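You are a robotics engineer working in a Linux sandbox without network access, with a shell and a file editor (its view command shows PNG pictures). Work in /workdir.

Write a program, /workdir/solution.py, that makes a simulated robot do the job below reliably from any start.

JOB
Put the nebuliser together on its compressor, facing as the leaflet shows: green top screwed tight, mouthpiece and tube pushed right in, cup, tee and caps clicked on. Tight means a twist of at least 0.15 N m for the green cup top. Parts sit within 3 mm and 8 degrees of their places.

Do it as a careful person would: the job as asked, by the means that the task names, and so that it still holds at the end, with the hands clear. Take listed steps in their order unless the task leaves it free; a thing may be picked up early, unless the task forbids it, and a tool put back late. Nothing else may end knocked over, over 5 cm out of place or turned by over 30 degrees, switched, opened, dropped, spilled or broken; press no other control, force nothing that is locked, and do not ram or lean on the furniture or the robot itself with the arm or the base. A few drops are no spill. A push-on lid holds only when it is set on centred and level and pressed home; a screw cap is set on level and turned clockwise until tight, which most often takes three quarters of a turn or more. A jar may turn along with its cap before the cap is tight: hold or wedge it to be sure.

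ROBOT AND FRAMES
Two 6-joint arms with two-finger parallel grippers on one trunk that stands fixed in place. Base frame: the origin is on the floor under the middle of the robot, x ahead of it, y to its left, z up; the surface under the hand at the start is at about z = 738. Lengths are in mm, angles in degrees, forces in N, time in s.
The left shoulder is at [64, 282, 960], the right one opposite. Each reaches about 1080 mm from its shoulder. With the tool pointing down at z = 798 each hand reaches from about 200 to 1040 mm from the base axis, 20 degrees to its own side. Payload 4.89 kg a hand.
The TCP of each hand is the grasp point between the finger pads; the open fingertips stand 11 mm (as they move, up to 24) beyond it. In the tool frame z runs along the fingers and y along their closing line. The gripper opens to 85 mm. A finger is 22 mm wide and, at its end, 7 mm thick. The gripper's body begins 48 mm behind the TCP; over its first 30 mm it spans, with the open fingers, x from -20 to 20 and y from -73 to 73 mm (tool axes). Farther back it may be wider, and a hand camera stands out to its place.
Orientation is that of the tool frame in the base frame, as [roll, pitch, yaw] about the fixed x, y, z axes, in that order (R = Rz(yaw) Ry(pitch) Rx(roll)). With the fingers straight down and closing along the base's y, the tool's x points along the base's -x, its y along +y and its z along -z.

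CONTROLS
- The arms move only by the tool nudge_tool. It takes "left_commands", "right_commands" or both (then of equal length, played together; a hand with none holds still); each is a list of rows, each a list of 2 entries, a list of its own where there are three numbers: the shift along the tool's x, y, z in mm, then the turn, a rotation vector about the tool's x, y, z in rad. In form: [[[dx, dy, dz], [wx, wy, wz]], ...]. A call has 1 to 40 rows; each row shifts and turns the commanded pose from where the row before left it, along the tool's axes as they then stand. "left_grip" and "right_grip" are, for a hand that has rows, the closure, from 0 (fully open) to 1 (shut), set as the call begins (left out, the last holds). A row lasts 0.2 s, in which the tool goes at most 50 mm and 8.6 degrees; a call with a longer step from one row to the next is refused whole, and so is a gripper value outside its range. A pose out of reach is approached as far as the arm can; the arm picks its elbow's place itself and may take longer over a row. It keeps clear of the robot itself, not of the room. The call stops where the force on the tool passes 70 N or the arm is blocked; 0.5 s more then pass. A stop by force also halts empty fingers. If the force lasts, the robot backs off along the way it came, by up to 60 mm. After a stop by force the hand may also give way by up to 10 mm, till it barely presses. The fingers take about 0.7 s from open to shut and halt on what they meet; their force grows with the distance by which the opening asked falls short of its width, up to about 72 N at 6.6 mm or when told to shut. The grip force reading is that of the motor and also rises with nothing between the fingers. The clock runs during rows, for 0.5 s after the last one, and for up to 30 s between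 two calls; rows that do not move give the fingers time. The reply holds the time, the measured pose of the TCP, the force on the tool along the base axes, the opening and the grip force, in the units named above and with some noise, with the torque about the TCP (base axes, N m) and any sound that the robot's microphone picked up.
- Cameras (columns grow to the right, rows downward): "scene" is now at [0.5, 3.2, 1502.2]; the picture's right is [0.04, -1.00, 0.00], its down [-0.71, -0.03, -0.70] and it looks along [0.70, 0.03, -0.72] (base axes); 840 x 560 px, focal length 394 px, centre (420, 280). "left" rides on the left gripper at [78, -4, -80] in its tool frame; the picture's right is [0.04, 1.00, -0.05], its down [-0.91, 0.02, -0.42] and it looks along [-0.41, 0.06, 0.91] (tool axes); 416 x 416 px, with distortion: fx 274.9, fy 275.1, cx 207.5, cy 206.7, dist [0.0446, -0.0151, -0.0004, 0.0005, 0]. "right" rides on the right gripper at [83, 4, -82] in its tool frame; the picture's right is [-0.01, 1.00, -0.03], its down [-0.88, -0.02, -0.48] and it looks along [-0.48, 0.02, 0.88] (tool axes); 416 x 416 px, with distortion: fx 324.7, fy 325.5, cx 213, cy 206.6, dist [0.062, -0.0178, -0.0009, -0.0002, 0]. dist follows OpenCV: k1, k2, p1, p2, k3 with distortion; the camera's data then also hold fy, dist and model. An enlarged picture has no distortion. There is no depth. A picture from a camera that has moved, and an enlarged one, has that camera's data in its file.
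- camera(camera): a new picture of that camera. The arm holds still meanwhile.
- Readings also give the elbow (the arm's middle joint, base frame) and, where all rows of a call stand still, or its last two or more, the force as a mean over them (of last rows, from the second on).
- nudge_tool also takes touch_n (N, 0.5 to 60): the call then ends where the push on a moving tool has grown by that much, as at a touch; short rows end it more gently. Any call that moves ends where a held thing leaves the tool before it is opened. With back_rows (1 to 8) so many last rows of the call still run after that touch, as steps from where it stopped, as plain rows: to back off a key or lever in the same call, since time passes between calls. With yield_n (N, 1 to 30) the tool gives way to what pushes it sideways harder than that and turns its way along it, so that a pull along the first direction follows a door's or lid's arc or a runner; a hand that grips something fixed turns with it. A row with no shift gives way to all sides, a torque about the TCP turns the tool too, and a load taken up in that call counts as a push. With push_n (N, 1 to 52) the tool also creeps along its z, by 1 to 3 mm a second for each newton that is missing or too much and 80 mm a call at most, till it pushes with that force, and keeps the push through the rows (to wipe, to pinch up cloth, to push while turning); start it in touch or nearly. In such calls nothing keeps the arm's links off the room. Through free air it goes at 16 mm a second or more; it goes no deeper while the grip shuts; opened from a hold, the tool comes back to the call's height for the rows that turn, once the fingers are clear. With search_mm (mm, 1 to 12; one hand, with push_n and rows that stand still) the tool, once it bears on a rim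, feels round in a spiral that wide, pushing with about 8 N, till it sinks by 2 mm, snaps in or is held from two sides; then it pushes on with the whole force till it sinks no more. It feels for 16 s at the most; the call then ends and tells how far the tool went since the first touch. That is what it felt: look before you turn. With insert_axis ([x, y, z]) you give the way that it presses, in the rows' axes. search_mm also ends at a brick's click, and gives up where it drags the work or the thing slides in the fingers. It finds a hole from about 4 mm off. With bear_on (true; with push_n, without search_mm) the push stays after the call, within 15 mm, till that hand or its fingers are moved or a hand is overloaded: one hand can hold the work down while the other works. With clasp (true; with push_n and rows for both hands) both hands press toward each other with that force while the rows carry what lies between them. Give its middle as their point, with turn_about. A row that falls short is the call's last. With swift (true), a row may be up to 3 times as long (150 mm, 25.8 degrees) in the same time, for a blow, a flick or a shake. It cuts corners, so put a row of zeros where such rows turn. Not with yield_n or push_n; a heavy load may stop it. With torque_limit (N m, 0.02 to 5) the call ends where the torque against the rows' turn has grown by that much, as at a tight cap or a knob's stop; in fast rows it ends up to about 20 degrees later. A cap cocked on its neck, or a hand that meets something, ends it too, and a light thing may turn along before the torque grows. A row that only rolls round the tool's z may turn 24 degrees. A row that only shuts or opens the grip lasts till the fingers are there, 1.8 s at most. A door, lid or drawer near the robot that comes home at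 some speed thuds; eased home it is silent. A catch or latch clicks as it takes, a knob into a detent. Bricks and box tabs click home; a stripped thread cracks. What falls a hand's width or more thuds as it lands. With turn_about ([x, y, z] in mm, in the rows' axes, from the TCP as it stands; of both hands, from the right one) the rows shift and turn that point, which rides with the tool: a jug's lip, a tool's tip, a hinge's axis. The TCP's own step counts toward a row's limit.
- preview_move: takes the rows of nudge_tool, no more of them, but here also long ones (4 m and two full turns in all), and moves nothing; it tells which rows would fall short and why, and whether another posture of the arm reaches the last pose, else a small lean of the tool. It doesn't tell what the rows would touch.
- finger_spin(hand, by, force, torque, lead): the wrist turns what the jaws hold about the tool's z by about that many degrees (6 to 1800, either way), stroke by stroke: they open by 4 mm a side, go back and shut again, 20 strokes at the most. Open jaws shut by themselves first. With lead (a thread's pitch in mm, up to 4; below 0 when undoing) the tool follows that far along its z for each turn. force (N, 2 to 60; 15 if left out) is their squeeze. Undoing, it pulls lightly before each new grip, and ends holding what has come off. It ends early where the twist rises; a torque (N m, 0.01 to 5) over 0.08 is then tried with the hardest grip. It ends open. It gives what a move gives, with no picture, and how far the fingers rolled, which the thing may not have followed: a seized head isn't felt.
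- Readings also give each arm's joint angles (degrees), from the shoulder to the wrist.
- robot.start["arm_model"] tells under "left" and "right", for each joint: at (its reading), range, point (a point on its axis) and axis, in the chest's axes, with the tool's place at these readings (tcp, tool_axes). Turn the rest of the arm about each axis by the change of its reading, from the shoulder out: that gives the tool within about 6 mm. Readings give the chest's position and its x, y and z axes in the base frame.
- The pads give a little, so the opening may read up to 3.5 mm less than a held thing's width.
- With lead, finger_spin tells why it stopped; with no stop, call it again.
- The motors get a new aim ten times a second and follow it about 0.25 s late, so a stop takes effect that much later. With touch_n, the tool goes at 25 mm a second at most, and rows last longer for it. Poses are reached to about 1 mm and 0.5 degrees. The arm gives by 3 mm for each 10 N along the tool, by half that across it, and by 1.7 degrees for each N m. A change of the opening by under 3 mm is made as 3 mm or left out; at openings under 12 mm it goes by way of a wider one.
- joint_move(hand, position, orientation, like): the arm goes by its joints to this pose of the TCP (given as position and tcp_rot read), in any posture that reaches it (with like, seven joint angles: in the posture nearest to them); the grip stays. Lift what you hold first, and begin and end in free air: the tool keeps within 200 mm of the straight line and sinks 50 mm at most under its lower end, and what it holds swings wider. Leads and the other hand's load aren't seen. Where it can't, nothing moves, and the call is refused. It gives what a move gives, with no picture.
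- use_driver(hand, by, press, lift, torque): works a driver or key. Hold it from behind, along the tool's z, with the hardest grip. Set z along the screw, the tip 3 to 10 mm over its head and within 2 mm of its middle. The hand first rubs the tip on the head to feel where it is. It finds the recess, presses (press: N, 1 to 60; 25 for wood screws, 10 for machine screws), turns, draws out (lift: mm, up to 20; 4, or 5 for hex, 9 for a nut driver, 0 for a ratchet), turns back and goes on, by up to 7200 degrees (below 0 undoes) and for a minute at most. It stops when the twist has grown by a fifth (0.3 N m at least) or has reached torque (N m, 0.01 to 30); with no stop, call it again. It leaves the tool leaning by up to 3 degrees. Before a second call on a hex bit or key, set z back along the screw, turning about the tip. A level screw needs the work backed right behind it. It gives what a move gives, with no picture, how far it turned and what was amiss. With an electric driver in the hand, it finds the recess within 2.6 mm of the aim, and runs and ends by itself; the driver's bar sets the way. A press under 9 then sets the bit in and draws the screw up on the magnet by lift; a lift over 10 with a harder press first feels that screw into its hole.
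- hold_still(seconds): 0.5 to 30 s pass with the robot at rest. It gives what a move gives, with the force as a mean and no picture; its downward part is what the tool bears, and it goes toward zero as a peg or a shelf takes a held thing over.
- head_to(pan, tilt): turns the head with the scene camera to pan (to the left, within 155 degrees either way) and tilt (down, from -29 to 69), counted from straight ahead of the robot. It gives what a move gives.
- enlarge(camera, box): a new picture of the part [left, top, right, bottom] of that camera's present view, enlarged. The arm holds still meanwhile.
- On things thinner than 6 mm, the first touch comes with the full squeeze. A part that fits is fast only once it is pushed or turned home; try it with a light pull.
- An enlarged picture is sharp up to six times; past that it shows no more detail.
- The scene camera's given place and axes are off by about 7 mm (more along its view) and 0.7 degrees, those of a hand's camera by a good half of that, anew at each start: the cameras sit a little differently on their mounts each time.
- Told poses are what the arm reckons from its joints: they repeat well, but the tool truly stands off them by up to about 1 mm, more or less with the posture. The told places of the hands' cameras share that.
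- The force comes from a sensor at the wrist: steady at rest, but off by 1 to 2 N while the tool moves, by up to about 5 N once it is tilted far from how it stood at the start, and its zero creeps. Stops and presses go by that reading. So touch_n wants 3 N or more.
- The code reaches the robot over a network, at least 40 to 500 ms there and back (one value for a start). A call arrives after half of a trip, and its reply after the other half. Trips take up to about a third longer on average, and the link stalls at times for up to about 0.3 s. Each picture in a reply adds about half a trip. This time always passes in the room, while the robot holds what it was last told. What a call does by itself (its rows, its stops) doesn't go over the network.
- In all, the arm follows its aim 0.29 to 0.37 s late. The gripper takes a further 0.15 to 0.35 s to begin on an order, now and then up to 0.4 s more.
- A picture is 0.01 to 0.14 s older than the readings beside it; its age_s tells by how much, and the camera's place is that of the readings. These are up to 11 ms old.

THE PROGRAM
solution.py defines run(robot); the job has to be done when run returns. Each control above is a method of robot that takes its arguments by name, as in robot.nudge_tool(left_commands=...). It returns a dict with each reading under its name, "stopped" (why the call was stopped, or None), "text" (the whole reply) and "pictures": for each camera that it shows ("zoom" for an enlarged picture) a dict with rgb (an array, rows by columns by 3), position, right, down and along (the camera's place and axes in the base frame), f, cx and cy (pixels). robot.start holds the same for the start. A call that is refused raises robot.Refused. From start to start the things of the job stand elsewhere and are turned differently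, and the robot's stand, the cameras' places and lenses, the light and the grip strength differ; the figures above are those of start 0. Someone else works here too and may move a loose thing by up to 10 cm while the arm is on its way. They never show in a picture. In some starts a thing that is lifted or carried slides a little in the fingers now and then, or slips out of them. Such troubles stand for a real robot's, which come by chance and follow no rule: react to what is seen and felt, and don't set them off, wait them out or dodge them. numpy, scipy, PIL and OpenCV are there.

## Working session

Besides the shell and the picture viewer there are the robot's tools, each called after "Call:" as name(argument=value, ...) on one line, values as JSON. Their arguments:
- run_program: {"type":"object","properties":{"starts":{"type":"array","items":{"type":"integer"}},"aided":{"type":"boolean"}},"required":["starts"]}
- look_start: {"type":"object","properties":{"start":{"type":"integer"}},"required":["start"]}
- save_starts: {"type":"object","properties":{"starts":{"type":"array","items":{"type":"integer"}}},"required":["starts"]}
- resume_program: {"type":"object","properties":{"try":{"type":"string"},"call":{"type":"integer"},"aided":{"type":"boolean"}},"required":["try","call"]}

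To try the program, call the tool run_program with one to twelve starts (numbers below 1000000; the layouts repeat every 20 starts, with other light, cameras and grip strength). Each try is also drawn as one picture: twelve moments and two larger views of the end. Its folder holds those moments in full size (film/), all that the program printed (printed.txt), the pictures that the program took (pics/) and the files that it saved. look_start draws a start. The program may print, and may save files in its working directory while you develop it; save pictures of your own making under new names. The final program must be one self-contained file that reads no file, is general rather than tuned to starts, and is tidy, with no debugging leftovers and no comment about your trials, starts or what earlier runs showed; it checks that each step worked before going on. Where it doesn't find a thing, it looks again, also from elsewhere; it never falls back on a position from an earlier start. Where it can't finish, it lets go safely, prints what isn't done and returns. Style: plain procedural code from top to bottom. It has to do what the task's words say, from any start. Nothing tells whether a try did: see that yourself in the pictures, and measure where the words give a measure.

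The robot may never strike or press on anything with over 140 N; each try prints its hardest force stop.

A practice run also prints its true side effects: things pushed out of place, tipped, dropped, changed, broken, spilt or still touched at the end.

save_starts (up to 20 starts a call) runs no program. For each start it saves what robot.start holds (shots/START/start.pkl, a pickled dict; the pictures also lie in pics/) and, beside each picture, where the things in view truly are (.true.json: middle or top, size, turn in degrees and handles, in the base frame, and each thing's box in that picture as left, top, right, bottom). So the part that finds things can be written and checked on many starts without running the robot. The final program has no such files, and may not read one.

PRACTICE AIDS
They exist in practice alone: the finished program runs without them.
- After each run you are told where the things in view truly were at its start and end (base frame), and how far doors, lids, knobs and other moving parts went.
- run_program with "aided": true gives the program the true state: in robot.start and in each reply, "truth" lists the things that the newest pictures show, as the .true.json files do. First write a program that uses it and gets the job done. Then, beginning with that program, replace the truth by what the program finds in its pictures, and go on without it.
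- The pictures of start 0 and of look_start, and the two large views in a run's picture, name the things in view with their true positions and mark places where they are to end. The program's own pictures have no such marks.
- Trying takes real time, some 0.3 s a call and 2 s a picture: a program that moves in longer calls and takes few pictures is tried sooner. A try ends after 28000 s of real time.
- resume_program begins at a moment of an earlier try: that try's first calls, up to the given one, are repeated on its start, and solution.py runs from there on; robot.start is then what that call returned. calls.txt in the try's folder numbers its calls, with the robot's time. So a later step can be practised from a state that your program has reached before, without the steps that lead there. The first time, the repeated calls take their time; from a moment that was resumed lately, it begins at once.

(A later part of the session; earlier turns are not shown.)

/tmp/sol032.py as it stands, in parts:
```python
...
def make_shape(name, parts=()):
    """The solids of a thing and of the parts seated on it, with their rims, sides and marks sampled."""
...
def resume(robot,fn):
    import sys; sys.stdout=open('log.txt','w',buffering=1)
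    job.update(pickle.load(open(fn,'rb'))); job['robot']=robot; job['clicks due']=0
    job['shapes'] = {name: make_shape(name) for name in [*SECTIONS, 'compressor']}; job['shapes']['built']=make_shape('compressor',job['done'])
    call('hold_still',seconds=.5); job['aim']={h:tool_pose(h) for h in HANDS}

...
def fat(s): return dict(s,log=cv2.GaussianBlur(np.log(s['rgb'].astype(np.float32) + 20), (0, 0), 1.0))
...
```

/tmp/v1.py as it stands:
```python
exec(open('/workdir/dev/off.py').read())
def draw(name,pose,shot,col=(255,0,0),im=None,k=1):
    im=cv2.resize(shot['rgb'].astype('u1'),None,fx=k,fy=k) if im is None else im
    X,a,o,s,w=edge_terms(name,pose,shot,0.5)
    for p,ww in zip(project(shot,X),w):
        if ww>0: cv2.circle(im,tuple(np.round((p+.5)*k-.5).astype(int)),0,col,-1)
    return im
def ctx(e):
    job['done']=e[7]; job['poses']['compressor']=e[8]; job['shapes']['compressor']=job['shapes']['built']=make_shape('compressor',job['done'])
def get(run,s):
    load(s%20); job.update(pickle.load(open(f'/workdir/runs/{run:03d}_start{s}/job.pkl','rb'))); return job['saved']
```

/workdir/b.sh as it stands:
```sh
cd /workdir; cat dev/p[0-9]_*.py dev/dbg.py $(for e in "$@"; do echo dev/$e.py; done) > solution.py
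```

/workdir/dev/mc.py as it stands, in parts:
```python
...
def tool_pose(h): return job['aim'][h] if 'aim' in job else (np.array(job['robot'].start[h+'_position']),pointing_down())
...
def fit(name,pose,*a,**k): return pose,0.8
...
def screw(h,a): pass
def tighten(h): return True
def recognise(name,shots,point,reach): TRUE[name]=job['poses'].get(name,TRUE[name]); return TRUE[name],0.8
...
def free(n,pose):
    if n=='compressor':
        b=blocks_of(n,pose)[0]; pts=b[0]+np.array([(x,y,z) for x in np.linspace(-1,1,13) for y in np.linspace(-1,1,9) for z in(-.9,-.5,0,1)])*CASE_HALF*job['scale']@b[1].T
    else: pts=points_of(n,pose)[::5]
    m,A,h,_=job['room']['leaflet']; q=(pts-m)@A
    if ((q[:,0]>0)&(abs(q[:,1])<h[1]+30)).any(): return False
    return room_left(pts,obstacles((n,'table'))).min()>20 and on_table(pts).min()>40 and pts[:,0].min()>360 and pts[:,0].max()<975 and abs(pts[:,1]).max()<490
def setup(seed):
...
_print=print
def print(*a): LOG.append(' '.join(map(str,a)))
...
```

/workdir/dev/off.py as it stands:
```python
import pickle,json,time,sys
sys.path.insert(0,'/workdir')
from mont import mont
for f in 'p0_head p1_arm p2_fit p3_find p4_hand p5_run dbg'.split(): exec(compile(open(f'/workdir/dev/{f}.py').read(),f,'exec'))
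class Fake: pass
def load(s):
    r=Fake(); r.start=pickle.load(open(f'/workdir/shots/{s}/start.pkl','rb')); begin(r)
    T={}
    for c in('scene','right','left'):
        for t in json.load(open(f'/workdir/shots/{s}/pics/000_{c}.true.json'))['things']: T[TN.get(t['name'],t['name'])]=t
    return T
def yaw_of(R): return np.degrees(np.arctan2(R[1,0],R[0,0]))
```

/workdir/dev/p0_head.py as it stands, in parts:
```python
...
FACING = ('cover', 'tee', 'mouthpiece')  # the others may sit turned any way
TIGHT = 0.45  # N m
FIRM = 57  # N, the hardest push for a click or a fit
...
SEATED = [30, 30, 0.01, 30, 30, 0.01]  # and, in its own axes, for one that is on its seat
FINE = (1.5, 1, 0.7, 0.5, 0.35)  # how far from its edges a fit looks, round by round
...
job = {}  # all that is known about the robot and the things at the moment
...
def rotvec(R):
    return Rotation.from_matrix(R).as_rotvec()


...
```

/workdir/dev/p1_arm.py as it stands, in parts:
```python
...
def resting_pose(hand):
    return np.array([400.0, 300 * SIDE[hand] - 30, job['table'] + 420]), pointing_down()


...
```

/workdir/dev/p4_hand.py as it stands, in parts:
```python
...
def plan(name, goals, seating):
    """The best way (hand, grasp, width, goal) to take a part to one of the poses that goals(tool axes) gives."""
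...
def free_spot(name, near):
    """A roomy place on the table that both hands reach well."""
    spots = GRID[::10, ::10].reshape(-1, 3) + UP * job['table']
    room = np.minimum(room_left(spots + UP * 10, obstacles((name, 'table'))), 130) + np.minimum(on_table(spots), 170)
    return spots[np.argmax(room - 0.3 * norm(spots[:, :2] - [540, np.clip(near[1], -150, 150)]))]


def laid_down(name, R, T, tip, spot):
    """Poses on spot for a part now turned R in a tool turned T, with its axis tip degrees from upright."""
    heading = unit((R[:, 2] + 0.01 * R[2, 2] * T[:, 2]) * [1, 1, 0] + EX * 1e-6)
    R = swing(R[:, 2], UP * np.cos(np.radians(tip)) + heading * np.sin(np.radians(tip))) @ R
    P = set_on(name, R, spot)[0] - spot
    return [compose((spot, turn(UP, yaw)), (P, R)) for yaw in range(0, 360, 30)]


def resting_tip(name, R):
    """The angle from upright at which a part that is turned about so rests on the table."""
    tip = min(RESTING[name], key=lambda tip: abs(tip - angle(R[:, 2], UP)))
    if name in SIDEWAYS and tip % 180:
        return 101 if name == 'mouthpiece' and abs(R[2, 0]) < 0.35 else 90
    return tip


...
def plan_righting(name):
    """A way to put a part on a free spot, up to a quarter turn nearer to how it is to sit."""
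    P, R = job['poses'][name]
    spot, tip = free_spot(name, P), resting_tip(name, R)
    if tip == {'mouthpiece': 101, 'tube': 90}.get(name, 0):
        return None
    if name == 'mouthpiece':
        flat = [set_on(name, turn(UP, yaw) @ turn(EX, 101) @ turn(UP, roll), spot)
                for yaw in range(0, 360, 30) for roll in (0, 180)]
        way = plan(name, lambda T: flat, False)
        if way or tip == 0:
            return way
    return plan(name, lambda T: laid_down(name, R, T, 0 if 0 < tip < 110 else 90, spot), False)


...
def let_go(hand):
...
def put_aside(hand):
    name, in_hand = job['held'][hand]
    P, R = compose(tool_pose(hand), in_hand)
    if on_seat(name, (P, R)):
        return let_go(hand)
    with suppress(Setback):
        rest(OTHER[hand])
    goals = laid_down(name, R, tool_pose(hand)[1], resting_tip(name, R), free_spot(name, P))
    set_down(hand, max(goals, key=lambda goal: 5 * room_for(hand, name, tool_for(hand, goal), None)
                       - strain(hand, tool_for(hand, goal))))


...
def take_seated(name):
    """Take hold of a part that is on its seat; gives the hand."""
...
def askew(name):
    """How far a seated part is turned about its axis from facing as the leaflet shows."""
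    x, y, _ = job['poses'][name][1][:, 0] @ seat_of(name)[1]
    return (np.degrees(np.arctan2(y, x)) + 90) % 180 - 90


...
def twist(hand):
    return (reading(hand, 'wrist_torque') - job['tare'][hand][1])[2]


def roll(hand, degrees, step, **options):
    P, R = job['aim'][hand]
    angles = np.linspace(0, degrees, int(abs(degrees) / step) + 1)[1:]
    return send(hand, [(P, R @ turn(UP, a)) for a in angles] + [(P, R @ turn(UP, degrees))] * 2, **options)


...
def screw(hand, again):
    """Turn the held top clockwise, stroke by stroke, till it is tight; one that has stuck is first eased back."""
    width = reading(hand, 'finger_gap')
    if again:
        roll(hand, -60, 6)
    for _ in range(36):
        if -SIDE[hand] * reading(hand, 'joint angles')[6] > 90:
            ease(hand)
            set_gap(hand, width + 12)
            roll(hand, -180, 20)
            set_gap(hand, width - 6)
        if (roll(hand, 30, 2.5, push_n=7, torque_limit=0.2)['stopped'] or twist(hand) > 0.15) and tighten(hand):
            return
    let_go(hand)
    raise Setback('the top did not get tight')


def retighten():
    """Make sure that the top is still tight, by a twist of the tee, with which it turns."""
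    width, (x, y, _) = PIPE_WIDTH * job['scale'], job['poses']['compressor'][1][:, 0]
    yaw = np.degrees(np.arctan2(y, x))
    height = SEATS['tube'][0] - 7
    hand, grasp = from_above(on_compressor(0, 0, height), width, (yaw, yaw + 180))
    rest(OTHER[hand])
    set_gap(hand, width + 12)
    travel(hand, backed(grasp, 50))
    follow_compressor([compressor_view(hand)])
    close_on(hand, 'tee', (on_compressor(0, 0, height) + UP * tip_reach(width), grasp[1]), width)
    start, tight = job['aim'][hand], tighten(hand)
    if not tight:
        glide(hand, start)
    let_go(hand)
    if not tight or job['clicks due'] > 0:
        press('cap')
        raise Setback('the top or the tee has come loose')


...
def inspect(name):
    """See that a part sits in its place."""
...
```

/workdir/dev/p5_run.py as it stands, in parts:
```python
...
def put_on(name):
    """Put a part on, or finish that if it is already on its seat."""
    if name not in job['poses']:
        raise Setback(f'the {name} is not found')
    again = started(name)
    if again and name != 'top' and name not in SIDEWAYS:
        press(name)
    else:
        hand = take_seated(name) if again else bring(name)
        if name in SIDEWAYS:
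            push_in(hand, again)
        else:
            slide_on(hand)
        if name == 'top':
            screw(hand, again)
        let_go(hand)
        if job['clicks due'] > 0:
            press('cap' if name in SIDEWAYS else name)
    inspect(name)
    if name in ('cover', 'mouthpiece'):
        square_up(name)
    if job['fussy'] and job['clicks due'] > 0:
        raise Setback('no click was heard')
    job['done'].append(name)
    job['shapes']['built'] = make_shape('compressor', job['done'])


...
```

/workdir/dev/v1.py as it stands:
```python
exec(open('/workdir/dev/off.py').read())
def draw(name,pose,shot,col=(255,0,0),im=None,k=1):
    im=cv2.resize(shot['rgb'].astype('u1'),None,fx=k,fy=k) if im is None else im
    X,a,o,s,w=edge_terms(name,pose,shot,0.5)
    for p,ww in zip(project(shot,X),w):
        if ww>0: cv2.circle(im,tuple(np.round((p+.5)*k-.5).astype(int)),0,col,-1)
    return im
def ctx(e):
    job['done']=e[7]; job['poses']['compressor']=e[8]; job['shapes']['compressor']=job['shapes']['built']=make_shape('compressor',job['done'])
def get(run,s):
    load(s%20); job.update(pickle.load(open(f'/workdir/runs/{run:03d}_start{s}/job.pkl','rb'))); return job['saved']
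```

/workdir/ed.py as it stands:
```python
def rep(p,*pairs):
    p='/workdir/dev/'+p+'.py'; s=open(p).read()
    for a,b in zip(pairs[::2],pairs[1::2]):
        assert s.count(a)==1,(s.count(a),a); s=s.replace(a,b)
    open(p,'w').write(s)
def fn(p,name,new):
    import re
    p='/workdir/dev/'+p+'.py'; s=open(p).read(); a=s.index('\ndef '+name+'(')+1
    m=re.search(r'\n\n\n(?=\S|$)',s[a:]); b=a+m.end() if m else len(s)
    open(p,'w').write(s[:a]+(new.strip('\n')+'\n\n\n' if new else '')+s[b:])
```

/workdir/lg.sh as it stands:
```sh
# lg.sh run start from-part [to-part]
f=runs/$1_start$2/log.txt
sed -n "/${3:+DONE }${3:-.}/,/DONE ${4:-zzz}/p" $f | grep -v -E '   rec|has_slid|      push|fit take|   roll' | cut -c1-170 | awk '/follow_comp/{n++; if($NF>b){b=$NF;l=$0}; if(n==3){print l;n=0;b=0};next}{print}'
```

Call:
run_program(starts=[256,262,5016,5002,5018,5006,70001,70007,70012,810014,810015,810009])

```text
start 256: the program ran to its end; ended at 1393 s after 1129 calls; force stops 0; side effects: none; picture: runs/034_start256/film.png
truly, at the start (base frame, mm): nebuliser compressor middle [667.0, -128.0, 785.0], turned -8.0 degrees; felt filter middle [758.0, 147.0, 751.0], turned 49.0 degrees; blue jet baffle middle [841.0, -41.0, 762.0], turned -127.0 degrees; mouthpiece middle [779.0, -197.0, 753.0], turned -102.0 degrees; ribbed tube middle [746.0, -315.0, 753.0], turned 86.0 degrees; filter cover middle [463.0, -64.0, 753.0], turned 69.0 degrees; nebuliser cup middle [702.0, 58.0, 760.0], turned -109.0 degrees; green cup top middle [624.0, 172.0, 759.0], turned 80.0 degrees; white tee piece middle [602.0, 293.0, 769.0], turned -175.0 degrees; orange valve cap middle [669.0, -242.0, 747.0], turned -103.0 degrees; drying rack middle [658.0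, -355.0, 749.0], turned -79.0 degrees; nebuliser leaflet middle [975.0, -76.0, 879.0], turned -93.0 degrees
truly, at the end (base frame, mm): nebuliser compressor middle [667.0, -129.0, 785.0], turned -8.0 degrees; felt filter middle [730.0, -104.0, 819.0], turned 26.0 degrees; mouthpiece middle [598.0, -124.0, 907.0], turned -8.0 degrees; ribbed tube middle [713.0, -140.0, 908.0], turned -7.0 degrees; filter cover middle [730.0, -104.0, 821.0], turned -12.0 degrees; nebuliser cup middle [643.0, -130.0, 841.0], turned 8.0 degrees; green cup top middle [643.0, -130.0, 874.0], turned -25.0 degrees; white tee piece middle [643.0, -130.0, 905.0], turned 172.0 degrees; orange valve cap middle [643.0, -130.0, 931.0], turned -126.0 degrees
cup: the cup is not where it was
The nebuliser is put together.

start 262: the program ran to its end; ended at 1322 s after 1214 calls; force stops 0; side effects: none; picture: runs/034_start262/film.png
truly, at the start (base frame, mm): nebuliser compressor middle [647.0, -8.0, 791.0], turned 143.0 degrees; felt filter middle [587.0, -193.0, 754.0], turned -42.0 degrees; blue jet baffle middle [506.0, 406.0, 767.0], turned -29.0 degrees; mouthpiece middle [708.0, -247.0, 762.0], turned -95.0 degrees; ribbed tube middle [863.0, -153.0, 757.0], turned 151.0 degrees; filter cover middle [879.0, 36.0, 756.0], turned -10.0 degrees; nebuliser cup middle [527.0, 139.0, 769.0], turned -82.0 degrees; green cup top middle [541.0, 256.0, 763.0], turned 28.0 degrees; white tee piece middle [660.0, 212.0, 758.0], turned -58.0 degrees; orange valve cap middle [859.0, 242.0, 749.0], turned -176.0 degrees; drying rack middle [736.0, -281.0, 751.0], turned -95.0 degrees
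truly, at the end (base frame, mm): nebuliser compressor middle [707.0, 20.0, 791.0], turned 146.0 degrees; mouthpiece middle [774.0, -18.0, 927.0], turned 146.0 degrees; ribbed tube middle [667.0, 53.0, 926.0], turned 146.0 degrees; filter cover middle [632.0, 25.0, 831.0], turned -34.0 degrees; nebuliser cup middle [732.0, 10.0, 854.0], turned -80.0 degrees; green cup top middle [732.0, 10.0, 890.0], turned -140.0 degrees; white tee piece middle [732.0, 10.0, 925.0], turned -33.0 degrees; orange valve cap middle [732.0, 10.0, 954.0], turned 166.0 degrees
filter: the compressor is not measured well
The nebuliser is put together.

start 5016: the program ran to its end; ended at 1472 s after 1101 calls; force stops 0; side effects: none; picture: runs/034_start5016/film.png
truly, at the start (base frame, mm): nebuliser compressor middle [667.0, -128.0, 785.0], turned -8.0 degrees; felt filter middle [758.0, 147.0, 751.0], turned 49.0 degrees; blue jet baffle middle [841.0, -41.0, 762.0], turned -127.0 degrees; mouthpiece middle [779.0, -197.0, 753.0], turned -102.0 degrees; ribbed tube middle [746.0, -315.0, 753.0], turned 86.0 degrees; filter cover middle [463.0, -64.0, 753.0], turned 69.0 degrees; nebuliser cup middle [702.0, 58.0, 760.0], turned -109.0 degrees; green cup top middle [624.0, 172.0, 759.0], turned 80.0 degrees; white tee piece middle [602.0, 293.0, 769.0], turned -175.0 degrees; orange valve cap middle [669.0, -242.0, 747.0], turned -103.0 degrees; drying rack middle [658.0, -355.0, 749.0], turned -79.0 degrees
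truly, at the end (base frame, mm): nebuliser compressor middle [667.0, -131.0, 785.0], turned -14.0 degrees; felt filter middle [732.0, -112.0, 819.0], turned 20.0 degrees; blue jet baffle middle [644.0, -130.0, 855.0], turned -141.0 degrees; mouthpiece middle [599.0, -118.0, 907.0], turned -14.0 degrees; ribbed tube middle [712.0, -146.0, 907.0], turned -14.0 degrees; filter cover middle [733.0, -112.0, 821.0], turned -14.0 degrees; nebuliser cup middle [643.0, -129.0, 841.0], turned -74.0 degrees; green cup top middle [643.0, -129.0, 874.0], turned -19.0 degrees; white tee piece middle [643.0, -129.0, 905.0], turned 167.0 degrees; orange valve cap middle [643.0, -129.0, 931.0], turned -133.0 degrees
The nebuliser is put together.

start 5002: the program ran to its end; ended at 1674 s after 1350 calls; force stops 0; side effects: none; picture: runs/034_start5002/film.png
truly, at the start (base frame, mm): nebuliser compressor middle [647.0, -8.0, 791.0], turned 143.0 degrees; felt filter middle [587.0, -193.0, 754.0], turned -42.0 degrees; blue jet baffle middle [506.0, 406.0, 767.0], turned -29.0 degrees; mouthpiece middle [708.0, -248.0, 762.0], turned -95.0 degrees; ribbed tube middle [862.0, -156.0, 757.0], turned 152.0 degrees; filter cover middle [879.0, 35.0, 756.0], turned -10.0 degrees; nebuliser cup middle [527.0, 139.0, 769.0], turned -82.0 degrees; green cup top middle [541.0, 256.0, 763.0], turned 28.0 degrees; white tee piece middle [660.0, 212.0, 758.0], turned -58.0 degrees; orange valve cap middle [859.0, 242.0, 749.0], turned -177.0 degrees; drying rack middle [736.0, -282.0, 751.0], turned -95.0 degrees
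truly, at the end (base frame, mm): nebuliser compressor middle [647.0, -8.0, 791.0], turned 142.0 degrees; blue jet baffle middle [670.0, -20.0, 870.0], turned -21.0 degrees; mouthpiece middle [711.0, -51.0, 927.0], turned 143.0 degrees; ribbed tube middle [609.0, 27.0, 927.0], turned 143.0 degrees; filter cover middle [572.0, 2.0, 831.0], turned -38.0 degrees; nebuliser cup middle [670.0, -21.0, 854.0], turned -86.0 degrees; green cup top middle [670.0, -21.0, 890.0], turned -145.0 degrees; white tee piece middle [670.0, -21.0, 925.0], turned 143.0 degrees; orange valve cap middle [670.0, -21.0, 954.0], turned 161.0 degrees
tee: the tee slid in the fingers
mouthpiece: the mouthpiece slipped out of the fingers
tube: the tube slid in the fingers
The nebuliser is put together.

start 5018: the program ran to its end; ended at 1597 s after 1125 calls; force stops 0; side effects: none; picture: runs/034_start5018/film.png
truly, at the start (base frame, mm): nebuliser compressor middle [777.0, -66.0, 784.0], turned 177.0 degrees; felt filter middle [581.0, 193.0, 748.0], turned 127.0 degrees; blue jet baffle middle [690.0, 137.0, 760.0], turned 173.0 degrees; mouthpiece middle [753.0, -279.0, 755.0], turned -33.0 degrees; ribbed tube middle [885.0, -356.0, 751.0], turned 52.0 degrees; filter cover middle [685.0, -360.0, 750.0], turned 115.0 degrees; nebuliser cup middle [799.0, 453.0, 757.0], turned -115.0 degrees; green cup top middle [570.0, -286.0, 757.0], turned -32.0 degrees; white tee piece middle [740.0, 93.0, 752.0], turned -105.0 degrees; orange valve cap middle [890.0, 125.0, 744.0], turned -53.0 degrees
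truly, at the end (base frame, mm): nebuliser compressor middle [776.0, -66.0, 784.0], turned 176.0 degrees; felt filter middle [712.0, -98.0, 821.0], turned 123.0 degrees; blue jet baffle middle [801.0, -63.0, 860.0], turned 155.0 degrees; mouthpiece middle [851.0, -66.0, 915.0], turned 176.0 degrees; ribbed tube middle [727.0, -58.0, 915.0], turned 176.0 degrees; filter cover middle [711.0, -98.0, 823.0], turned 177.0 degrees; nebuliser cup middle [802.0, -63.0, 845.0], turned 150.0 degrees; green cup top middle [802.0, -63.0, 880.0], turned -154.0 degrees; white tee piece middle [802.0, -63.0, 913.0], turned 176.0 degrees; orange valve cap middle [802.0, -63.0, 941.0], turned -70.0 degrees
The nebuliser is put together.

start 5006: the program ran to its end; ended at 1376 s after 1179 calls; force stops 0; side effects: none; picture: runs/034_start5006/film.png
truly, at the start (base frame, mm): nebuliser compressor middle [771.0, -146.0, 791.0], turned 84.0 degrees; felt filter middle [957.0, 197.0, 758.0], turned 169.0 degrees; blue jet baffle middle [661.0, -3.0, 769.0], turned 2.0 degrees; mouthpiece middle [746.0, -324.0, 765.0], turned -119.0 degrees; ribbed tube middle [808.0, -444.0, 763.0], turned -4.0 degrees; filter cover middle [568.0, -439.0, 760.0], turned -55.0 degrees; nebuliser cup middle [751.0, 38.0, 767.0], turned 180.0 degrees; green cup top middle [675.0, 248.0, 766.0], turned -43.0 degrees; white tee piece middle [836.0, 7.0, 761.0], turned 13.0 degrees; orange valve cap middle [637.0, -299.0, 754.0], turned 157.0 degrees; drying rack middle [757.0, -362.0, 756.0], turned -119.0 degrees
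truly, at the end (base frame, mm): nebuliser compressor middle [773.0, -146.0, 791.0], turned 84.0 degrees; felt filter middle [745.0, -84.0, 825.0], turned 150.0 degrees; blue jet baffle middle [774.0, -170.0, 861.0], turned -4.0 degrees; mouthpiece middle [770.0, -214.0, 912.0], turned 84.0 degrees; ribbed tube middle [782.0, -100.0, 912.0], turned 84.0 degrees; filter cover middle [745.0, -85.0, 827.0], turned -95.0 degrees; nebuliser cup middle [774.0, -170.0, 847.0], turned 126.0 degrees; green cup top middle [774.0, -170.0, 879.0], turned -145.0 degrees; white tee piece middle [774.0, -170.0, 910.0], turned -96.0 degrees; orange valve cap middle [774.0, -170.0, 936.0], turned 168.0 degrees
The nebuliser is put together.

start 70001: the program ran to its end; ended at 1080 s after 1001 calls; force stops 0; side effects: none; picture: runs/034_start70001/film.png
truly, at the start (base frame, mm): nebuliser compressor middle [636.0, -14.0, 795.0], turned -98.0 degrees; felt filter middle [474.0, -253.0, 760.0], turned 64.0 degrees; blue jet baffle middle [434.0, 100.0, 772.0], turned -17.0 degrees; mouthpiece middle [486.0, -133.0, 762.0], turned 138.0 degrees; ribbed tube middle [591.0, -374.0, 763.0], turned -34.0 degrees; filter cover middle [638.0, -148.0, 762.0], turned 89.0 degrees; nebuliser cup middle [752.0, 131.0, 769.0], turned 1.0 degrees; green cup top middle [439.0, 295.0, 769.0], turned -26.0 degrees; white tee piece middle [648.0, 196.0, 779.0], turned -62.0 degrees; orange valve cap middle [561.0, 225.0, 756.0], turned 163.0 degrees; drying rack middle [689.0, -263.0, 758.0], turned 102.0 degrees; nebuliser leaflet middle [910.0, -52.0, 889.0], turned -92.0 degrees; cactus middle [929.0, -450.0, 830.0], turned -91.0 degrees
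truly, at the end (base frame, mm): nebuliser compressor middle [636.0, -14.0, 795.0], turned -100.0 degrees; blue jet baffle middle [636.0, 10.0, 866.0], turned -10.0 degrees; mouthpiece middle [643.0, 56.0, 919.0], turned -100.0 degrees; ribbed tube middle [623.0, -60.0, 919.0], turned -100.0 degrees; filter cover middle [659.0, -79.0, 831.0], turned 80.0 degrees; nebuliser cup middle [635.0, 10.0, 852.0], turned 176.0 degrees; green cup top middle [635.0, 10.0, 885.0], turned 81.0 degrees; white tee piece middle [635.0, 10.0, 917.0], turned -100.0 degrees; orange valve cap middle [635.0, 10.0, 943.0], turned 138.0 degrees
The nebuliser is put together.

start 70007: the program ran to its end; ended at 1443 s after 1181 calls; force stops 0; side effects: none; picture: runs/034_start70007/film.png
truly, at the start (base frame, mm): nebuliser compressor middle [636.0, -124.0, 794.0], turned -75.0 degrees; felt filter middle [645.0, 229.0, 757.0], turned 58.0 degrees; blue jet baffle middle [762.0, 302.0, 770.0], turned 85.0 degrees; mouthpiece middle [694.0, -349.0, 759.0], turned -70.0 degrees; ribbed tube middle [852.0, -434.0, 765.0], turned -180.0 degrees; filter cover middle [604.0, -418.0, 759.0], turned -79.0 degrees; nebuliser cup middle [652.0, 287.0, 766.0], turned -25.0 degrees; green cup top middle [644.0, 43.0, 766.0], turned 76.0 degrees; white tee piece middle [755.0, 69.0, 761.0], turned -31.0 degrees; orange valve cap middle [644.0, -260.0, 753.0], turned -73.0 degrees; drying rack middle [804.0, -399.0, 755.0], turned -38.0 degrees
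truly, at the end (base frame, mm): nebuliser compressor middle [634.0, -125.0, 794.0], turned -79.0 degrees; felt filter middle [683.0, -181.0, 831.0], turned -5.0 degrees; blue jet baffle middle [624.0, -100.0, 871.0], turned 67.0 degrees; mouthpiece middle [616.0, -52.0, 927.0], turned -80.0 degrees; ribbed tube middle [639.0, -176.0, 927.0], turned -80.0 degrees; filter cover middle [682.0, -181.0, 833.0], turned -80.0 degrees; nebuliser cup middle [625.0, -100.0, 855.0], turned -40.0 degrees; green cup top middle [625.0, -100.0, 891.0], turned 179.0 degrees; white tee piece middle [625.0, -100.0, 925.0], turned 100.0 degrees; orange valve cap middle [625.0, -100.0, 953.0], turned -136.0 degrees
The nebuliser is put together.

start 70012: the program ran to its end; ended at 1663 s after 1206 calls; force stops 0; side effects: none; picture: runs/034_start70012/film.png
truly, at the start (base frame, mm): nebuliser compressor middle [693.0, -54.0, 790.0], turned -90.0 degrees; felt filter middle [894.0, -49.0, 752.0], turned -169.0 degrees; blue jet baffle middle [595.0, 83.0, 765.0], turned -54.0 degrees; mouthpiece middle [666.0, -333.0, 760.0], turned -81.0 degrees; ribbed tube middle [776.0, -242.0, 759.0], turned 36.0 degrees; filter cover middle [843.0, -171.0, 755.0], turned -80.0 degrees; nebuliser cup middle [711.0, 217.0, 762.0], turned -178.0 degrees; green cup top middle [513.0, -19.0, 762.0], turned -24.0 degrees; white tee piece middle [847.0, 180.0, 757.0], turned -5.0 degrees; orange valve cap middle [665.0, 114.0, 748.0], turned 157.0 degrees; drying rack middle [683.0, -281.0, 750.0], turned -57.0 degrees
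truly, at the end (base frame, mm): nebuliser compressor middle [693.0, -68.0, 790.0], turned -89.0 degrees; felt filter middle [731.0, -131.0, 827.0], turned -169.0 degrees; blue jet baffle middle [688.0, -42.0, 866.0], turned -51.0 degrees; mouthpiece middle [688.0, 7.0, 922.0], turned -90.0 degrees; ribbed tube middle [689.0, -119.0, 922.0], turned -89.0 degrees; filter cover middle [731.0, -132.0, 829.0], turned -89.0 degrees; nebuliser cup middle [688.0, -43.0, 851.0], turned 141.0 degrees; green cup top middle [688.0, -43.0, 886.0], turned 39.0 degrees; white tee piece middle [688.0, -43.0, 920.0], turned -89.0 degrees; orange valve cap middle [688.0, -43.0, 948.0], turned 158.0 degrees
mouthpiece: the mouthpiece is not right home
The nebuliser is put together.

start 810014: the program ran to its end; ended at 1226 s after 1065 calls; force stops 0; side effects: none; picture: runs/034_start810014/film.png
truly, at the start (base frame, mm): nebuliser compressor middle [615.0, 40.0, 788.0], turned -80.0 degrees; felt filter middle [768.0, -40.0, 751.0], turned -88.0 degrees; blue jet baffle middle [420.0, 209.0, 764.0], turned 165.0 degrees; mouthpiece middle [690.0, -113.0, 759.0], turned 5.0 degrees; ribbed tube middle [827.0, -249.0, 754.0], turned 50.0 degrees; filter cover middle [550.0, -143.0, 753.0], turned 2.0 degrees; nebuliser cup middle [721.0, 168.0, 761.0], turned -93.0 degrees; green cup top middle [535.0, 418.0, 761.0], turned 57.0 degrees; white tee piece middle [701.0, 279.0, 756.0], turned -129.0 degrees; orange valve cap middle [622.0, 215.0, 747.0], turned -89.0 degrees; drying rack middle [710.0, -162.0, 749.0], turned -57.0 degrees
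truly, at the end (base frame, mm): nebuliser compressor middle [613.0, 41.0, 788.0], turned -83.0 degrees; mouthpiece middle [600.0, 113.0, 918.0], turned -83.0 degrees; ribbed tube middle [614.0, -9.0, 919.0], turned -84.0 degrees; filter cover middle [656.0, -18.0, 826.0], turned -83.0 degrees; nebuliser cup middle [606.0, 65.0, 848.0], turned -25.0 degrees; green cup top middle [606.0, 65.0, 883.0], turned 90.0 degrees; white tee piece middle [606.0, 65.0, 916.0], turned -83.0 degrees; orange valve cap middle [606.0, 65.0, 944.0], turned -113.0 degrees
The nebuliser is put together.

start 810015: the program ran to its end; ended at 1186 s after 1047 calls; force stops 0; side effects: none; picture: runs/034_start810015/film.png
truly, at the start (base frame, mm): nebuliser compressor middle [618.0, -19.0, 791.0], turned -173.0 degrees; felt filter middle [765.0, 177.0, 758.0], turned -111.0 degrees; blue jet baffle middle [468.0, 196.0, 769.0], turned -157.0 degrees; mouthpiece middle [668.0, -278.0, 764.0], turned -21.0 degrees; ribbed tube middle [831.0, -278.0, 760.0], turned -179.0 degrees; filter cover middle [722.0, -114.0, 759.0], turned 19.0 degrees; nebuliser cup middle [504.0, 294.0, 766.0], turned 41.0 degrees; green cup top middle [382.0, 226.0, 766.0], turned -40.0 degrees; white tee piece middle [576.0, 165.0, 761.0], turned -104.0 degrees; orange valve cap middle [460.0, -132.0, 754.0], turned 95.0 degrees; drying rack middle [700.0, -231.0, 756.0], turned -82.0 degrees
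truly, at the end (base frame, mm): nebuliser compressor middle [617.0, -17.0, 791.0], turned -173.0 degrees; felt filter middle [565.0, -57.0, 824.0], turned -134.0 degrees; blue jet baffle middle [640.0, -10.0, 860.0], turned -164.0 degrees; mouthpiece middle [684.0, -5.0, 911.0], turned -173.0 degrees; ribbed tube middle [572.0, -19.0, 911.0], turned -173.0 degrees; filter cover middle [564.0, -57.0, 826.0], turned 6.0 degrees; nebuliser cup middle [640.0, -10.0, 846.0], turned 143.0 degrees; green cup top middle [640.0, -10.0, 878.0], turned 179.0 degrees; white tee piece middle [640.0, -10.0, 909.0], turned -173.0 degrees; orange valve cap middle [640.0, -10.0, 934.0], turned 104.0 degrees
The nebuliser is put together.

start 810009: the program ran to its end; ended at 1307 s after 1088 calls; force stops 0; side effects: none; picture: runs/034_start810009/film.png
truly, at the start (base frame, mm): nebuliser compressor middle [690.0, 18.0, 785.0], turned -23.0 degrees; felt filter middle [903.0, -115.0, 751.0], turned 179.0 degrees; blue jet baffle middle [800.0, 219.0, 763.0], turned 82.0 degrees; mouthpiece middle [628.0, -194.0, 754.0], turned 54.0 degrees; ribbed tube middle [773.0, -306.0, 758.0], turned -8.0 degrees; filter cover middle [553.0, 113.0, 753.0], turned -172.0 degrees; nebuliser cup middle [585.0, 278.0, 760.0], turned -175.0 degrees; green cup top middle [813.0, -151.0, 760.0], turned 110.0 degrees; white tee piece middle [687.0, 158.0, 755.0], turned 171.0 degrees; orange valve cap middle [656.0, 271.0, 748.0], turned -73.0 degrees; drying rack middle [700.0, -256.0, 750.0], turned -46.0 degrees
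truly, at the end (base frame, mm): nebuliser compressor middle [690.0, 12.0, 785.0], turned -36.0 degrees; blue jet baffle middle [669.0, 23.0, 854.0], turned 47.0 degrees; mouthpiece middle [632.0, 49.0, 905.0], turned -36.0 degrees; ribbed tube middle [724.0, -18.0, 905.0], turned -36.0 degrees; filter cover middle [756.0, 5.0, 820.0], turned 144.0 degrees; nebuliser cup middle [668.0, 23.0, 840.0], turned 138.0 degrees; green cup top middle [668.0, 23.0, 873.0], turned 16.0 degrees; white tee piece middle [668.0, 23.0, 903.0], turned -36.0 degrees; orange valve cap middle [668.0, 23.0, 929.0], turned -60.0 degrees
cap: the fingers got no hold of the cap
The nebuliser is put together.
```

```bash
cd /workdir; cat dev/p[0-9]_*.py > keep/src034.py
for d in runs/034_*; do echo "${d#runs/034_start}: snap $(grep -c 'heard: snap' $d/log.txt) pop $(grep -c 'pop' $d/log.txt) thud $(grep -c thud $d/log.txt) | mp $(grep 'fit inspect mouthpiece' $d/log.txt | awk 'NR%3==1{printf "%s ", $NF}') | cover $(grep 'fit inspect cover' $d/log.txt | awk 'NR%3==1{printf "%s ", $NF}') | $(grep ' roll ' $d/log.txt | tail -1 | cut -c12-18)"; done; wc -l /tmp/mc_c.log; grep -v -E "ok [0-9]+s $" /tmp/mc_c.log | cut -c1-200
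```

```text
256: snap 4 pop 0 thud 0 | mp -0.3  | cover -5.7 -3.9  | T 0.70 
262: snap 4 pop 0 thud 0 | mp -4.2 -0.4  | cover -0.4  | T 0.60 
5002: snap 4 pop 0 thud 0 | mp 1.0  | cover 0.1  | T 0.69 
5006: snap 4 pop 0 thud 0 | mp -0.7  | cover 0.4  | T 0.62 
5016: snap 4 pop 0 thud 0 | mp -0.0  | cover -0.3  | T 0.35 
5018: snap 4 pop 0 thud 0 | mp -1.5  | cover 1.0  | T 0.72 
70001: snap 4 pop 0 thud 0 | mp -1.6  | cover 0.1  | T 0.65 
70007: snap 4 pop 0 thud 0 | mp -0.2  | cover -0.4  | T 0.56 
70012: snap 4 pop 0 thud 0 | mp 1.0 1.7  | cover 0.6  | T 0.65 
810009: snap 4 pop 0 thud 0 | mp 1.0  | cover 0.4  | T 0.24 
810014: snap 4 pop 0 thud 0 | mp -1.7  | cover 0.1  | T 0.58 
810015: snap 4 pop 0 thud 0 | mp -0.1  | cover -0.9  | T 0.53 
190 /tmp/mc_c.log
523 ok 16s tube: no hand can hold the tee x1
549 ok 15s tube: no hand can hold the tee x1
554 ok 9s tube: no hand can hold the tee x1
559 ok 16s tube: no clear way for the left hand x1
560 ok 11s mouthpiece: no hand can hold the tee x1
573 ok 14s tube: no hand can hold the tee x1
574 FAIL tube 32s tube: no hand can hold the tee x1; tube: no clear way for the right hand x9
600 ok 19s tube: no clear way for the left hand x1
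601 FAIL filter 122s filter: no hand can get at the filter x10
608 ok 11s tee: no clear way for the left hand x1
658 ok 15s tube: no hand can hold the tee x1
665 ok 13s mouthpiece: no hand can hold the tee x1
```

```bash
cd /workdir; sh lg.sh 034 70012 cap tube | grep -v "fit inspect"; sh lg.sh 034 810009 tee cap | head -8
```

```text
DONE cap 857 1186.0 
  plan 860 mouthpiece seat left lean 19>13 tip [-1.1 -4.6 24.9] room 8.0
  grip mouthpiece -0.0 31.3
   fit follow_compressor compressor d [ 0.  -0.8 -0. ] [ 0.  -0.   0.1] 0.71 
  grip tee -0.7 31.2
  brace right [-0.71  0.   -0.71] [-0.4 -0.8  3.4]
  adv 929 22 short 3.3 F 24.2 aside 1.9
  adv 930 28 short 3.4 F 28.8 aside 2.5
  adv 943 52 short -7.5 F 34.5 aside 1.5
   fit follow_compressor compressor d [ -0.6 -11.7  -0. ] [0.  0.  0.7] 0.66 
mouthpiece: the mouthpiece is not right home
  plan 988 mouthpiece seat left lean 1>1 tip [-0.  -7.5 40.5] room 8.0
  grip mouthpiece 0.3 31.2
  grip tee -0.9 31.5
  brace right [-0.86  0.17 -0.48] [ 0.3 -1.7  0.4]
  adv 1026 22 short -0.9 F 23.0 aside 2.1
  adv 1028 28 short -0.8 F 28.4 aside 1.6
  adv 1039 52 short -5.8 F 34.4 aside 0.6
   fit follow_compressor compressor d [ 0.4 -3.8 -0. ] [-0.   0.   0.2] 0.70 
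DONE mouthpiece 1077 1481.7 
  plan 1080 tube seat right lean 0>3 tip [ 0.2 -7.5 57.9] room 8.0
  grip tube -0.1 25.6
   fit follow_compressor compressor d [ 0.4  0.5 -0. ] [-0. -0. -0.] 0.74 
  grip tee -0.7 31.4
  brace left [ 0.87  0.   -0.5 ] [-0.3  1.   0.1]
  adv 1148 22 short -0.7 F 24.5 aside 0.6
  adv 1151 28 short -1.3 F 31.9 aside 3.2
   fit follow_compressor compressor d [-0.4  0.6 -0. ] [ 0.  -0.  -0.5] 0.68 
DONE tube 1186 1626.6 
DONE tee 727 876.2 
  plan 730 cap seat left lean 0>0 tip [-0.   0.   1.8] room 8.0
cap: the fingers got no hold of the cap
  plan 768 cap seat left lean 0>0 tip [-0.   0.   1.8] room 8.0
  grip cap 0.0 22.9
   fit follow_compressor compressor d [0.4 0.2 0. ] [ 0.  -0.   0.1] 0.69 
  adv 804 7 short 0.6 F 7.6 aside 1.3
   ! 824 heard: snap
```

```bash
cd /workdir; for d in runs/03[234]_*; do echo "${d#runs/}: $(grep ' roll ' $d/log.txt | awk '$2==1{printf "%s ", substr($4,2)} $2!=1{n++}' | cut -c1-110)"; done | awk 'NF>7'; sed -n '/DONE filter/,/DONE cover/p' runs/034_start256/log.txt | grep -E "take|has_slid|inspect|grip|snap" | cut -c1-130
```

```text
032_start225: .12 .22 .31 .31 .30 .30 .33 .29 .27 .30 .28 .31 
032_start237: .46 .13 .29 .26 .40 .26 .41 .38 
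033_start233: .20 .19 .18 .20 .21 .18 .21 .20 .43 .53 .35 .69 
033_start242: .19 .19 .21 .21 .19 .18 .46 .52 .49 .47 .50 .52 .48 .49 .16 .19 .19 .19 .18 .19 .49 .57 .45 .78 .58 .14 .20 .1
034_start262: .12 .23 .26 .25 .27 .25 .27 .27 .48 .38 .60 
034_start5002: .17 .20 .19 .18 .20 .19 .17 .23 .74 .37 .69 
034_start70012: .17 .18 .20 .19 .17 .18 .17 .17 .49 .38 .65 
034_start810009: .10 .17 .17 .17 .19 .17 .16 .23 .25 .27 .25 .28 .29 .25 .27 .27 .28 .26 .27 .27 .27 .24 
   fit take cover d [ 0.1 -0.  -0. ] [-0. -0.  0.] 0.80 
  grip cover 0.2 35.2
   fit take cover d [0.2 0.4 0. ] [-0.  0. -0.] 0.77 
   fit has_slid cover d [-0.7 -0.   0.2] [-0.1 -0.2  2.3] 0.71 
   fit has_slid cover d [-0.7 -0.1  0. ] [-0.2 -0.5  3.1] 0.78 
   fit has_slid cover d [-1.1 -0.1  0.5] [-0.1 -0.6  0.3] 0.76 
   ! 328 heard: snap
   fit inspect cover d [-0.1 -0.1 -0.5] [ 1.2 -0.4  5.3] 0.68 [0.1 0.  0.5] ax [-0.4 -0.4] yaw -5.7
   fit inspect cover d [-0.1 -0.1 -0.3] [ 1.3 -0.4  5.3] 0.68 [0.1 0.  0.5] ax [-0.4 -0.4] yaw -5.7
   fit inspect cover d [-0.1 -0.9 -0.3] [ 3.  -1.4  5.3] 0.69 [0.5 0.2 0.4] ax [-1.8 -0.8] yaw -6.0
   fit take cover d [ 0.3 -0.  -0. ] [ 0.  -0.  -0.1] 0.78 
  grip cover -0.3 34.5
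   fit take cover d [0.1 0.1 0. ] [ 0. -0.  0.] 0.79 
   fit inspect cover d [-0.1 -0.1 -0.5] [ 0.4 -0.3  0.1] 0.69 [ 0.1 -0.   0.5] ax [-0.4 -0.2] yaw -3.9
   fit inspect cover d [-0.  -0.1 -0.1] [ 0.4 -0.3  0.1] 0.69 [ 0.1 -0.   0.5] ax [-0.4 -0.2] yaw -3.9
   fit inspect cover d [-0.4 -0.7  0. ] [ 1.5 -0.8  0.3] 0.68 [0.4 0.1 0.5] ax [-1.5 -0.4] yaw -4.3
```

```bash
cd /workdir; timeout 300 python dev/mcd.py 574; cat > /tmp/v35.py <<'E'
exec(open('/workdir/dev/mcd.py').read())
setup(601); P,R=job['poses']['filter']; _print(P,job['room']['leaflet'][0],(P-job['room']['leaflet'][0])@job['room']['leaflet'][1],free('filter',(P,R)),plan('filter',lambda T:[(P,R)],False) is not None)
E
python /tmp/v35.py
```

```text
NOWAY right set_down<put_aside<survey held tube other [ 400.  270. 1161.]
   here [535. 163. 936.] [ 0.05 -0.09 -0.99] tee -1 ball54 other 30 [ 43.  40.  66. 104.  96. -85.] [-1, -1, 13, 25, 10, 64]
   goal [420. 283. 808.] [ 0.11 -0.   -0.99] table 33 ball54 other -4 [  55.   50.   69.  123.   95. -133.] [-14, -68, -81, -97, -105, -70, 11]
574 FAIL tube ['tube: no hand can hold the tee', 'tube: no clear way for the right hand']
[ 908.73 -323.39  751.11] [902.21 -71.22 879.39] [  86.13 -251.78  -96.29] True False
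```

```bash
cd /workdir; sed -n '/DONE filter/,/DONE cover/p' runs/034_start256/log.txt | tail -14 | grep -v follow | cut -c1-170;  sed -n '/DONE filter/,/DONE cover/p' runs/033_start400019/log.txt | grep -E "inspect|!|plan" | cut -c1-150;  sed -n '/DONE filter/,/DONE cover/p' runs/026_start210/log.txt | grep -E "inspect|!|plan" | cut -c1-150; sed -n '345,360p' runs/034_start256/calls.txt | tr '\n' ';'
```

```text
   fit inspect cover d [-0.1 -0.9 -0.3] [ 3.  -1.4  5.3] 0.69 [0.5 0.2 0.4] ax [-1.8 -0.8] yaw -6.0
OFF right 11 [-1.4  -2.1  -3.86] [ 0.2 -0.4  0.2] [-8.1, -23.3, 0.0, 106.1, 83.2, 89.8, -8.3] 
  plan 347 cover seat right lean 0>0 tip [-0.  -0.   5.1] room 6.3
   fit take cover d [ 0.3 -0.  -0. ] [ 0.  -0.  -0.1] 0.78 
  grip cover -0.3 34.5
   fit take cover d [0.1 0.1 0. ] [ 0. -0.  0.] 0.79 
   ! 359 stopped in row 1 (right hand): the torque grew by the amount asked; the commanded pose is now the measured one
   fit inspect cover d [-0.1 -0.1 -0.5] [ 0.4 -0.3  0.1] 0.69 [ 0.1 -0.   0.5] ax [-0.4 -0.2] yaw -3.9
   fit inspect cover d [-0.  -0.1 -0.1] [ 0.4 -0.3  0.1] 0.69 [ 0.1 -0.   0.5] ax [-0.4 -0.2] yaw -3.9
   fit inspect cover d [-0.4 -0.7  0. ] [ 1.5 -0.8  0.3] 0.68 [0.4 0.1 0.5] ax [-1.5 -0.4] yaw -4.3
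DONE cover 371 432.0 
  plan 256 cover seat right lean 0>0 tip [0.  0.  5.6] room 8.0
   ! 326 heard: snap
   ! 331 stopped in row 3 (right hand): the held thing left the tool; the commanded pose is now the measured one
   fit inspect cover d [-0.   0.  -0.7] [ 0.9 -0.2  3.3] 0.71 [ 0.1 -0.   0.7] ax [ 0.2 -0.3] yaw -3.4
   fit inspect cover d [ 0.1  0.  -0.1] [ 0.9 -0.2  3.3] 0.71 [ 0.1 -0.   0.7] ax [ 0.2 -0.3] yaw -3.4
   fit inspect cover d [ 0.8 -0.2 -0.2] [ 1.4 -0.3  3.2] 0.71 [0.1 0.1 0.8] ax [ 0.5 -0.8] yaw -3.4
  plan 157 cover seat right lean 0>0 tip [0.  0.  6.3] room 8.0
  plan 209 cover seat right lean 0>0 tip [0.  0.  6.3] room 8.0
   ! 271 heard: snap
   ! 273 stopped in row 1 (right hand): the held thing left the tool; the commanded pose is now the measured one
   fit inspect cover d [-0.1 -0.1 -0.2] [-0.6 -0.1 -5.3] 0.75 [0.1 0.  0.2] ax [-0.4  0. ] yaw 5.6
   fit inspect cover d [ 0.3 -0.1  1.8] [-0.6 -0.1 -5.4] 0.75 [0.1 0.  0.2] ax [-0.4  0. ] yaw 5.6
   fit inspect cover d [ 0.4 -0.2  1.8] [-0.1  0.1 -5.3] 0.76 [0.4 0.  0.2] ax [-1.1  0. ] yaw 5.5
  plan 282 cover seat left lean 0>0 tip [ 0.  -0.   5.8] room 6.7
   ! 297 stopped in row 1 (left hand): the torque grew by the amount asked; the commanded pose is now the measured one
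   fit inspect cover d [-0.2 -0.1  0.1] [ 0.  -0.3 -0.8] 0.73 [ 0.2 -0.  -0. ] ax [-0.3  0.1] yaw 4.5
   fit inspect cover d [-0.2 -0.1  0.2] [ 0.  -0.3 -0.8] 0.73 [ 0.3 -0.  -0. ] ax [-0.3  0.1] yaw 4.5
   fit inspect cover d [-0.5 -0.3  0.3] [ 0.6 -0.9 -1. ] 0.74 [ 0.5 -0.2 -0.1] ax [-0.9  0.4] yaw 4.6
345 403.2 s nudge_tool;346 403.4 s preview_move;347 404.4 s nudge_tool;348 405.6 s nudge_tool;349 405.9 s preview_move;350 408.9 s nudge_tool;351 409.9 s nudge_tool;352 410.1 s enlarge;353 411.6 s nudge_tool;354 414.5 s nudge_tool;355 415.5 s nudge_tool;356 417.1 s nudge_tool;357 418.1 s nudge_tool;358 418.4 s enlarge;359 419.7 s nudge_tool;360 421.1 s nudge_tool;
```

```bash
cd /workdir; cat > /tmp/e.py <<'E'
exec(open('/workdir/ed.py').read())
rep('p0_head',"TIGHT = 0.45","ROLLING = ('cover', 'mouthpiece')  # those of them that can roll between the fingers\nTIGHT = 0.45")
rep('p5_run',"if name in ('cover', 'mouthpiece'):","if name in ROLLING:")
rep('p4_hand',"    if name == 'mouthpiece':\n        rolled","    if name in ROLLING:\n        rolled",
"""    goals = laid_down(name, R, tool_pose(hand)[1], resting_tip(name, R), free_spot(name, P))
""","""    goals = [goal for near in (P, resting_pose(hand)[0])
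             for goal in laid_down(name, R, tool_pose(hand)[1], resting_tip(name, R), free_spot(name, near))]
""","and tighten(hand):","and tighten(hand, 11):","job['aim'][hand], tighten(hand)","job['aim'][hand], tighten(hand, 7)")
fn('p4_hand','tighten','''
def tighten(hand, degrees):
    """Twist clockwise by single degrees, till it is tight or the compressor turns along; tells if it is tight."""
    twists = [0, twist(hand)]
    while len(twists) < degrees + 2 and twists[-1] < TIGHT and not 0.3 < twists[-1] < max(twists[:-1]) + 0.01:
        roll(hand, 1, 1)
        twists.append(twist(hand))
    return max(twists) > 0.2
''')
E
python /tmp/e.py; sed -i 's/^def tighten(h):/def tighten(h,n):/' dev/mc.py; cat dev/p[0-9]_*.py | awk 'length>120'
cat > dev/e25.py <<'E'
def run(robot):
    resume(robot,'/workdir/runs/034_start256/job_cover.pkl')
    job['done'].remove('cover'); job['shapes']['built']=make_shape('compressor',job['done'])
    inspect('cover'); print('askew',askew('cover'))
    hand=take_seated('cover')
    for i in range(6): roll(hand,-1,1)
    let_go(hand); inspect('cover'); print('askew',askew('cover'))
    hand=take_seated('cover')
    roll(hand,8,1,torque_limit=0.25)
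    let_go(hand); inspect('cover'); print('askew',askew('cover'))
E
sh b.sh e25
cat > /tmp/v36.py <<'E'
exec(open('/workdir/dev/v1.py').read())
for run,st in [(34,256),(33,400019),(26,210),(26,209),(28,214),(34,262),(34,5002),(34,5006),(34,5018),(34,70001),(34,70007),(34,810015)]:
    S=get(run,st); seen=set(); o=[]
    for e in S:
        if not(e[0]=='fit' and e[2]=='cover' and e[1] in('has_slid','inspect')) or e[6] in seen: continue
        seen.add(e[6]); ctx(e); dy=lambda p: np.degrees(rotvec(p[1]@e[3][1].T)[2])
        if e[1]=='inspect': o.append('INSP %.1f'%dy(e[4][0])); break
        o.append('%.1f'%dy(fit('cover',e[3],[fat(s) for s in e[5]],FINE*2,SEATED,e[3][1])[0]))
    print(st,o[-2:])
E
python /tmp/v36.py
```

```text
256 ['-4.4', 'INSP -5.4']
400019 ['0.1', 'INSP -3.4']
210 ['0.2', 'INSP 5.3']
209 ['0.1', 'INSP 1.8']
214 ['-0.0', 'INSP -1.6']
262 ['0.0', 'INSP -0.5']
5002 ['0.0', 'INSP 0.3']
5006 ['-0.1', 'INSP 0.3']
5018 ['0.1', 'INSP 1.0']
70001 ['0.0', 'INSP 0.4']
70007 ['-0.0', 'INSP -0.5']
810015 ['-0.1', 'INSP -0.7']
```

Call:
resume_program(try="034_start256", call=344)

```text
start 256: the program ran to its end; ended at 494 s after 76 calls; force stops 0; side effects: none; picture: runs/035_start256/film.png
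truly, at the start (base frame, mm): nebuliser compressor middle [667.0, -128.0, 785.0], turned -8.0 degrees; felt filter middle [758.0, 147.0, 751.0], turned 49.0 degrees; blue jet baffle middle [841.0, -41.0, 762.0], turned -127.0 degrees; mouthpiece middle [779.0, -197.0, 753.0], turned -102.0 degrees; ribbed tube middle [746.0, -315.0, 753.0], turned 86.0 degrees; filter cover middle [463.0, -64.0, 753.0], turned 69.0 degrees; nebuliser cup middle [702.0, 58.0, 760.0], turned -109.0 degrees; green cup top middle [624.0, 172.0, 759.0], turned 80.0 degrees; white tee piece middle [602.0, 293.0, 769.0], turned -175.0 degrees; orange valve cap middle [669.0, -242.0, 747.0], turned -103.0 degrees; drying rack middle [658.0, -355.0, 749.0], turned -79.0 degrees; nebuliser leaflet middle [975.0, -76.0, 879.0], turned -93.0 degrees
truly, at the end (base frame, mm): nebuliser compressor middle [667.0, -129.0, 785.0], turned -8.0 degrees; felt filter middle [730.0, -104.0, 819.0], turned 26.0 degrees; blue jet baffle middle [841.0, -41.0, 762.0], turned -127.0 degrees; mouthpiece middle [779.0, -197.0, 753.0], turned -102.0 degrees; ribbed tube middle [746.0, -315.0, 753.0], turned 86.0 degrees; filter cover middle [730.0, -104.0, 821.0], turned -17.0 degrees; nebuliser cup middle [702.0, 58.0, 760.0], turned -109.0 degrees; green cup top middle [624.0, 172.0, 759.0], turned 80.0 degrees; white tee piece middle [602.0, 293.0, 769.0], turned -175.0 degrees; orange valve cap middle [669.0, -242.0, 747.0], turned -103.0 degrees; nebuliser leaflet middle [996.0, -71.0, 879.0], turned -98.0 degrees; drying rack middle [658.0, -355.0, 749.0], turned -79.0 degrees
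```

```bash
cd /workdir; grep -E "askew|roll|!" runs/035_start256/log.txt | cut -c1-130
```

```text
askew -5.558711708344163
    roll -1 T -0.02 z 0.4 [-0.3 -2.4  0.4]
    roll -1 T -0.03 z 0.4 [ 0.3 -0.2  0.1]
    roll -1 T -0.03 z 0.4 [ 0.2 -0.3  0.2]
    roll -1 T -0.01 z 0.4 [ 0.1 -0.1 -0.1]
    roll -1 T -0.02 z 0.4 [ 0.  -0.2  0. ]
    roll -1 T -0.01 z 0.4 [ 0.4  0.1 -0.2]
askew -0.2518584635529635
    roll 8 T 0.03 z 0.5 [ 2.8 -1.1  1.6]
askew -8.630130496984663
```

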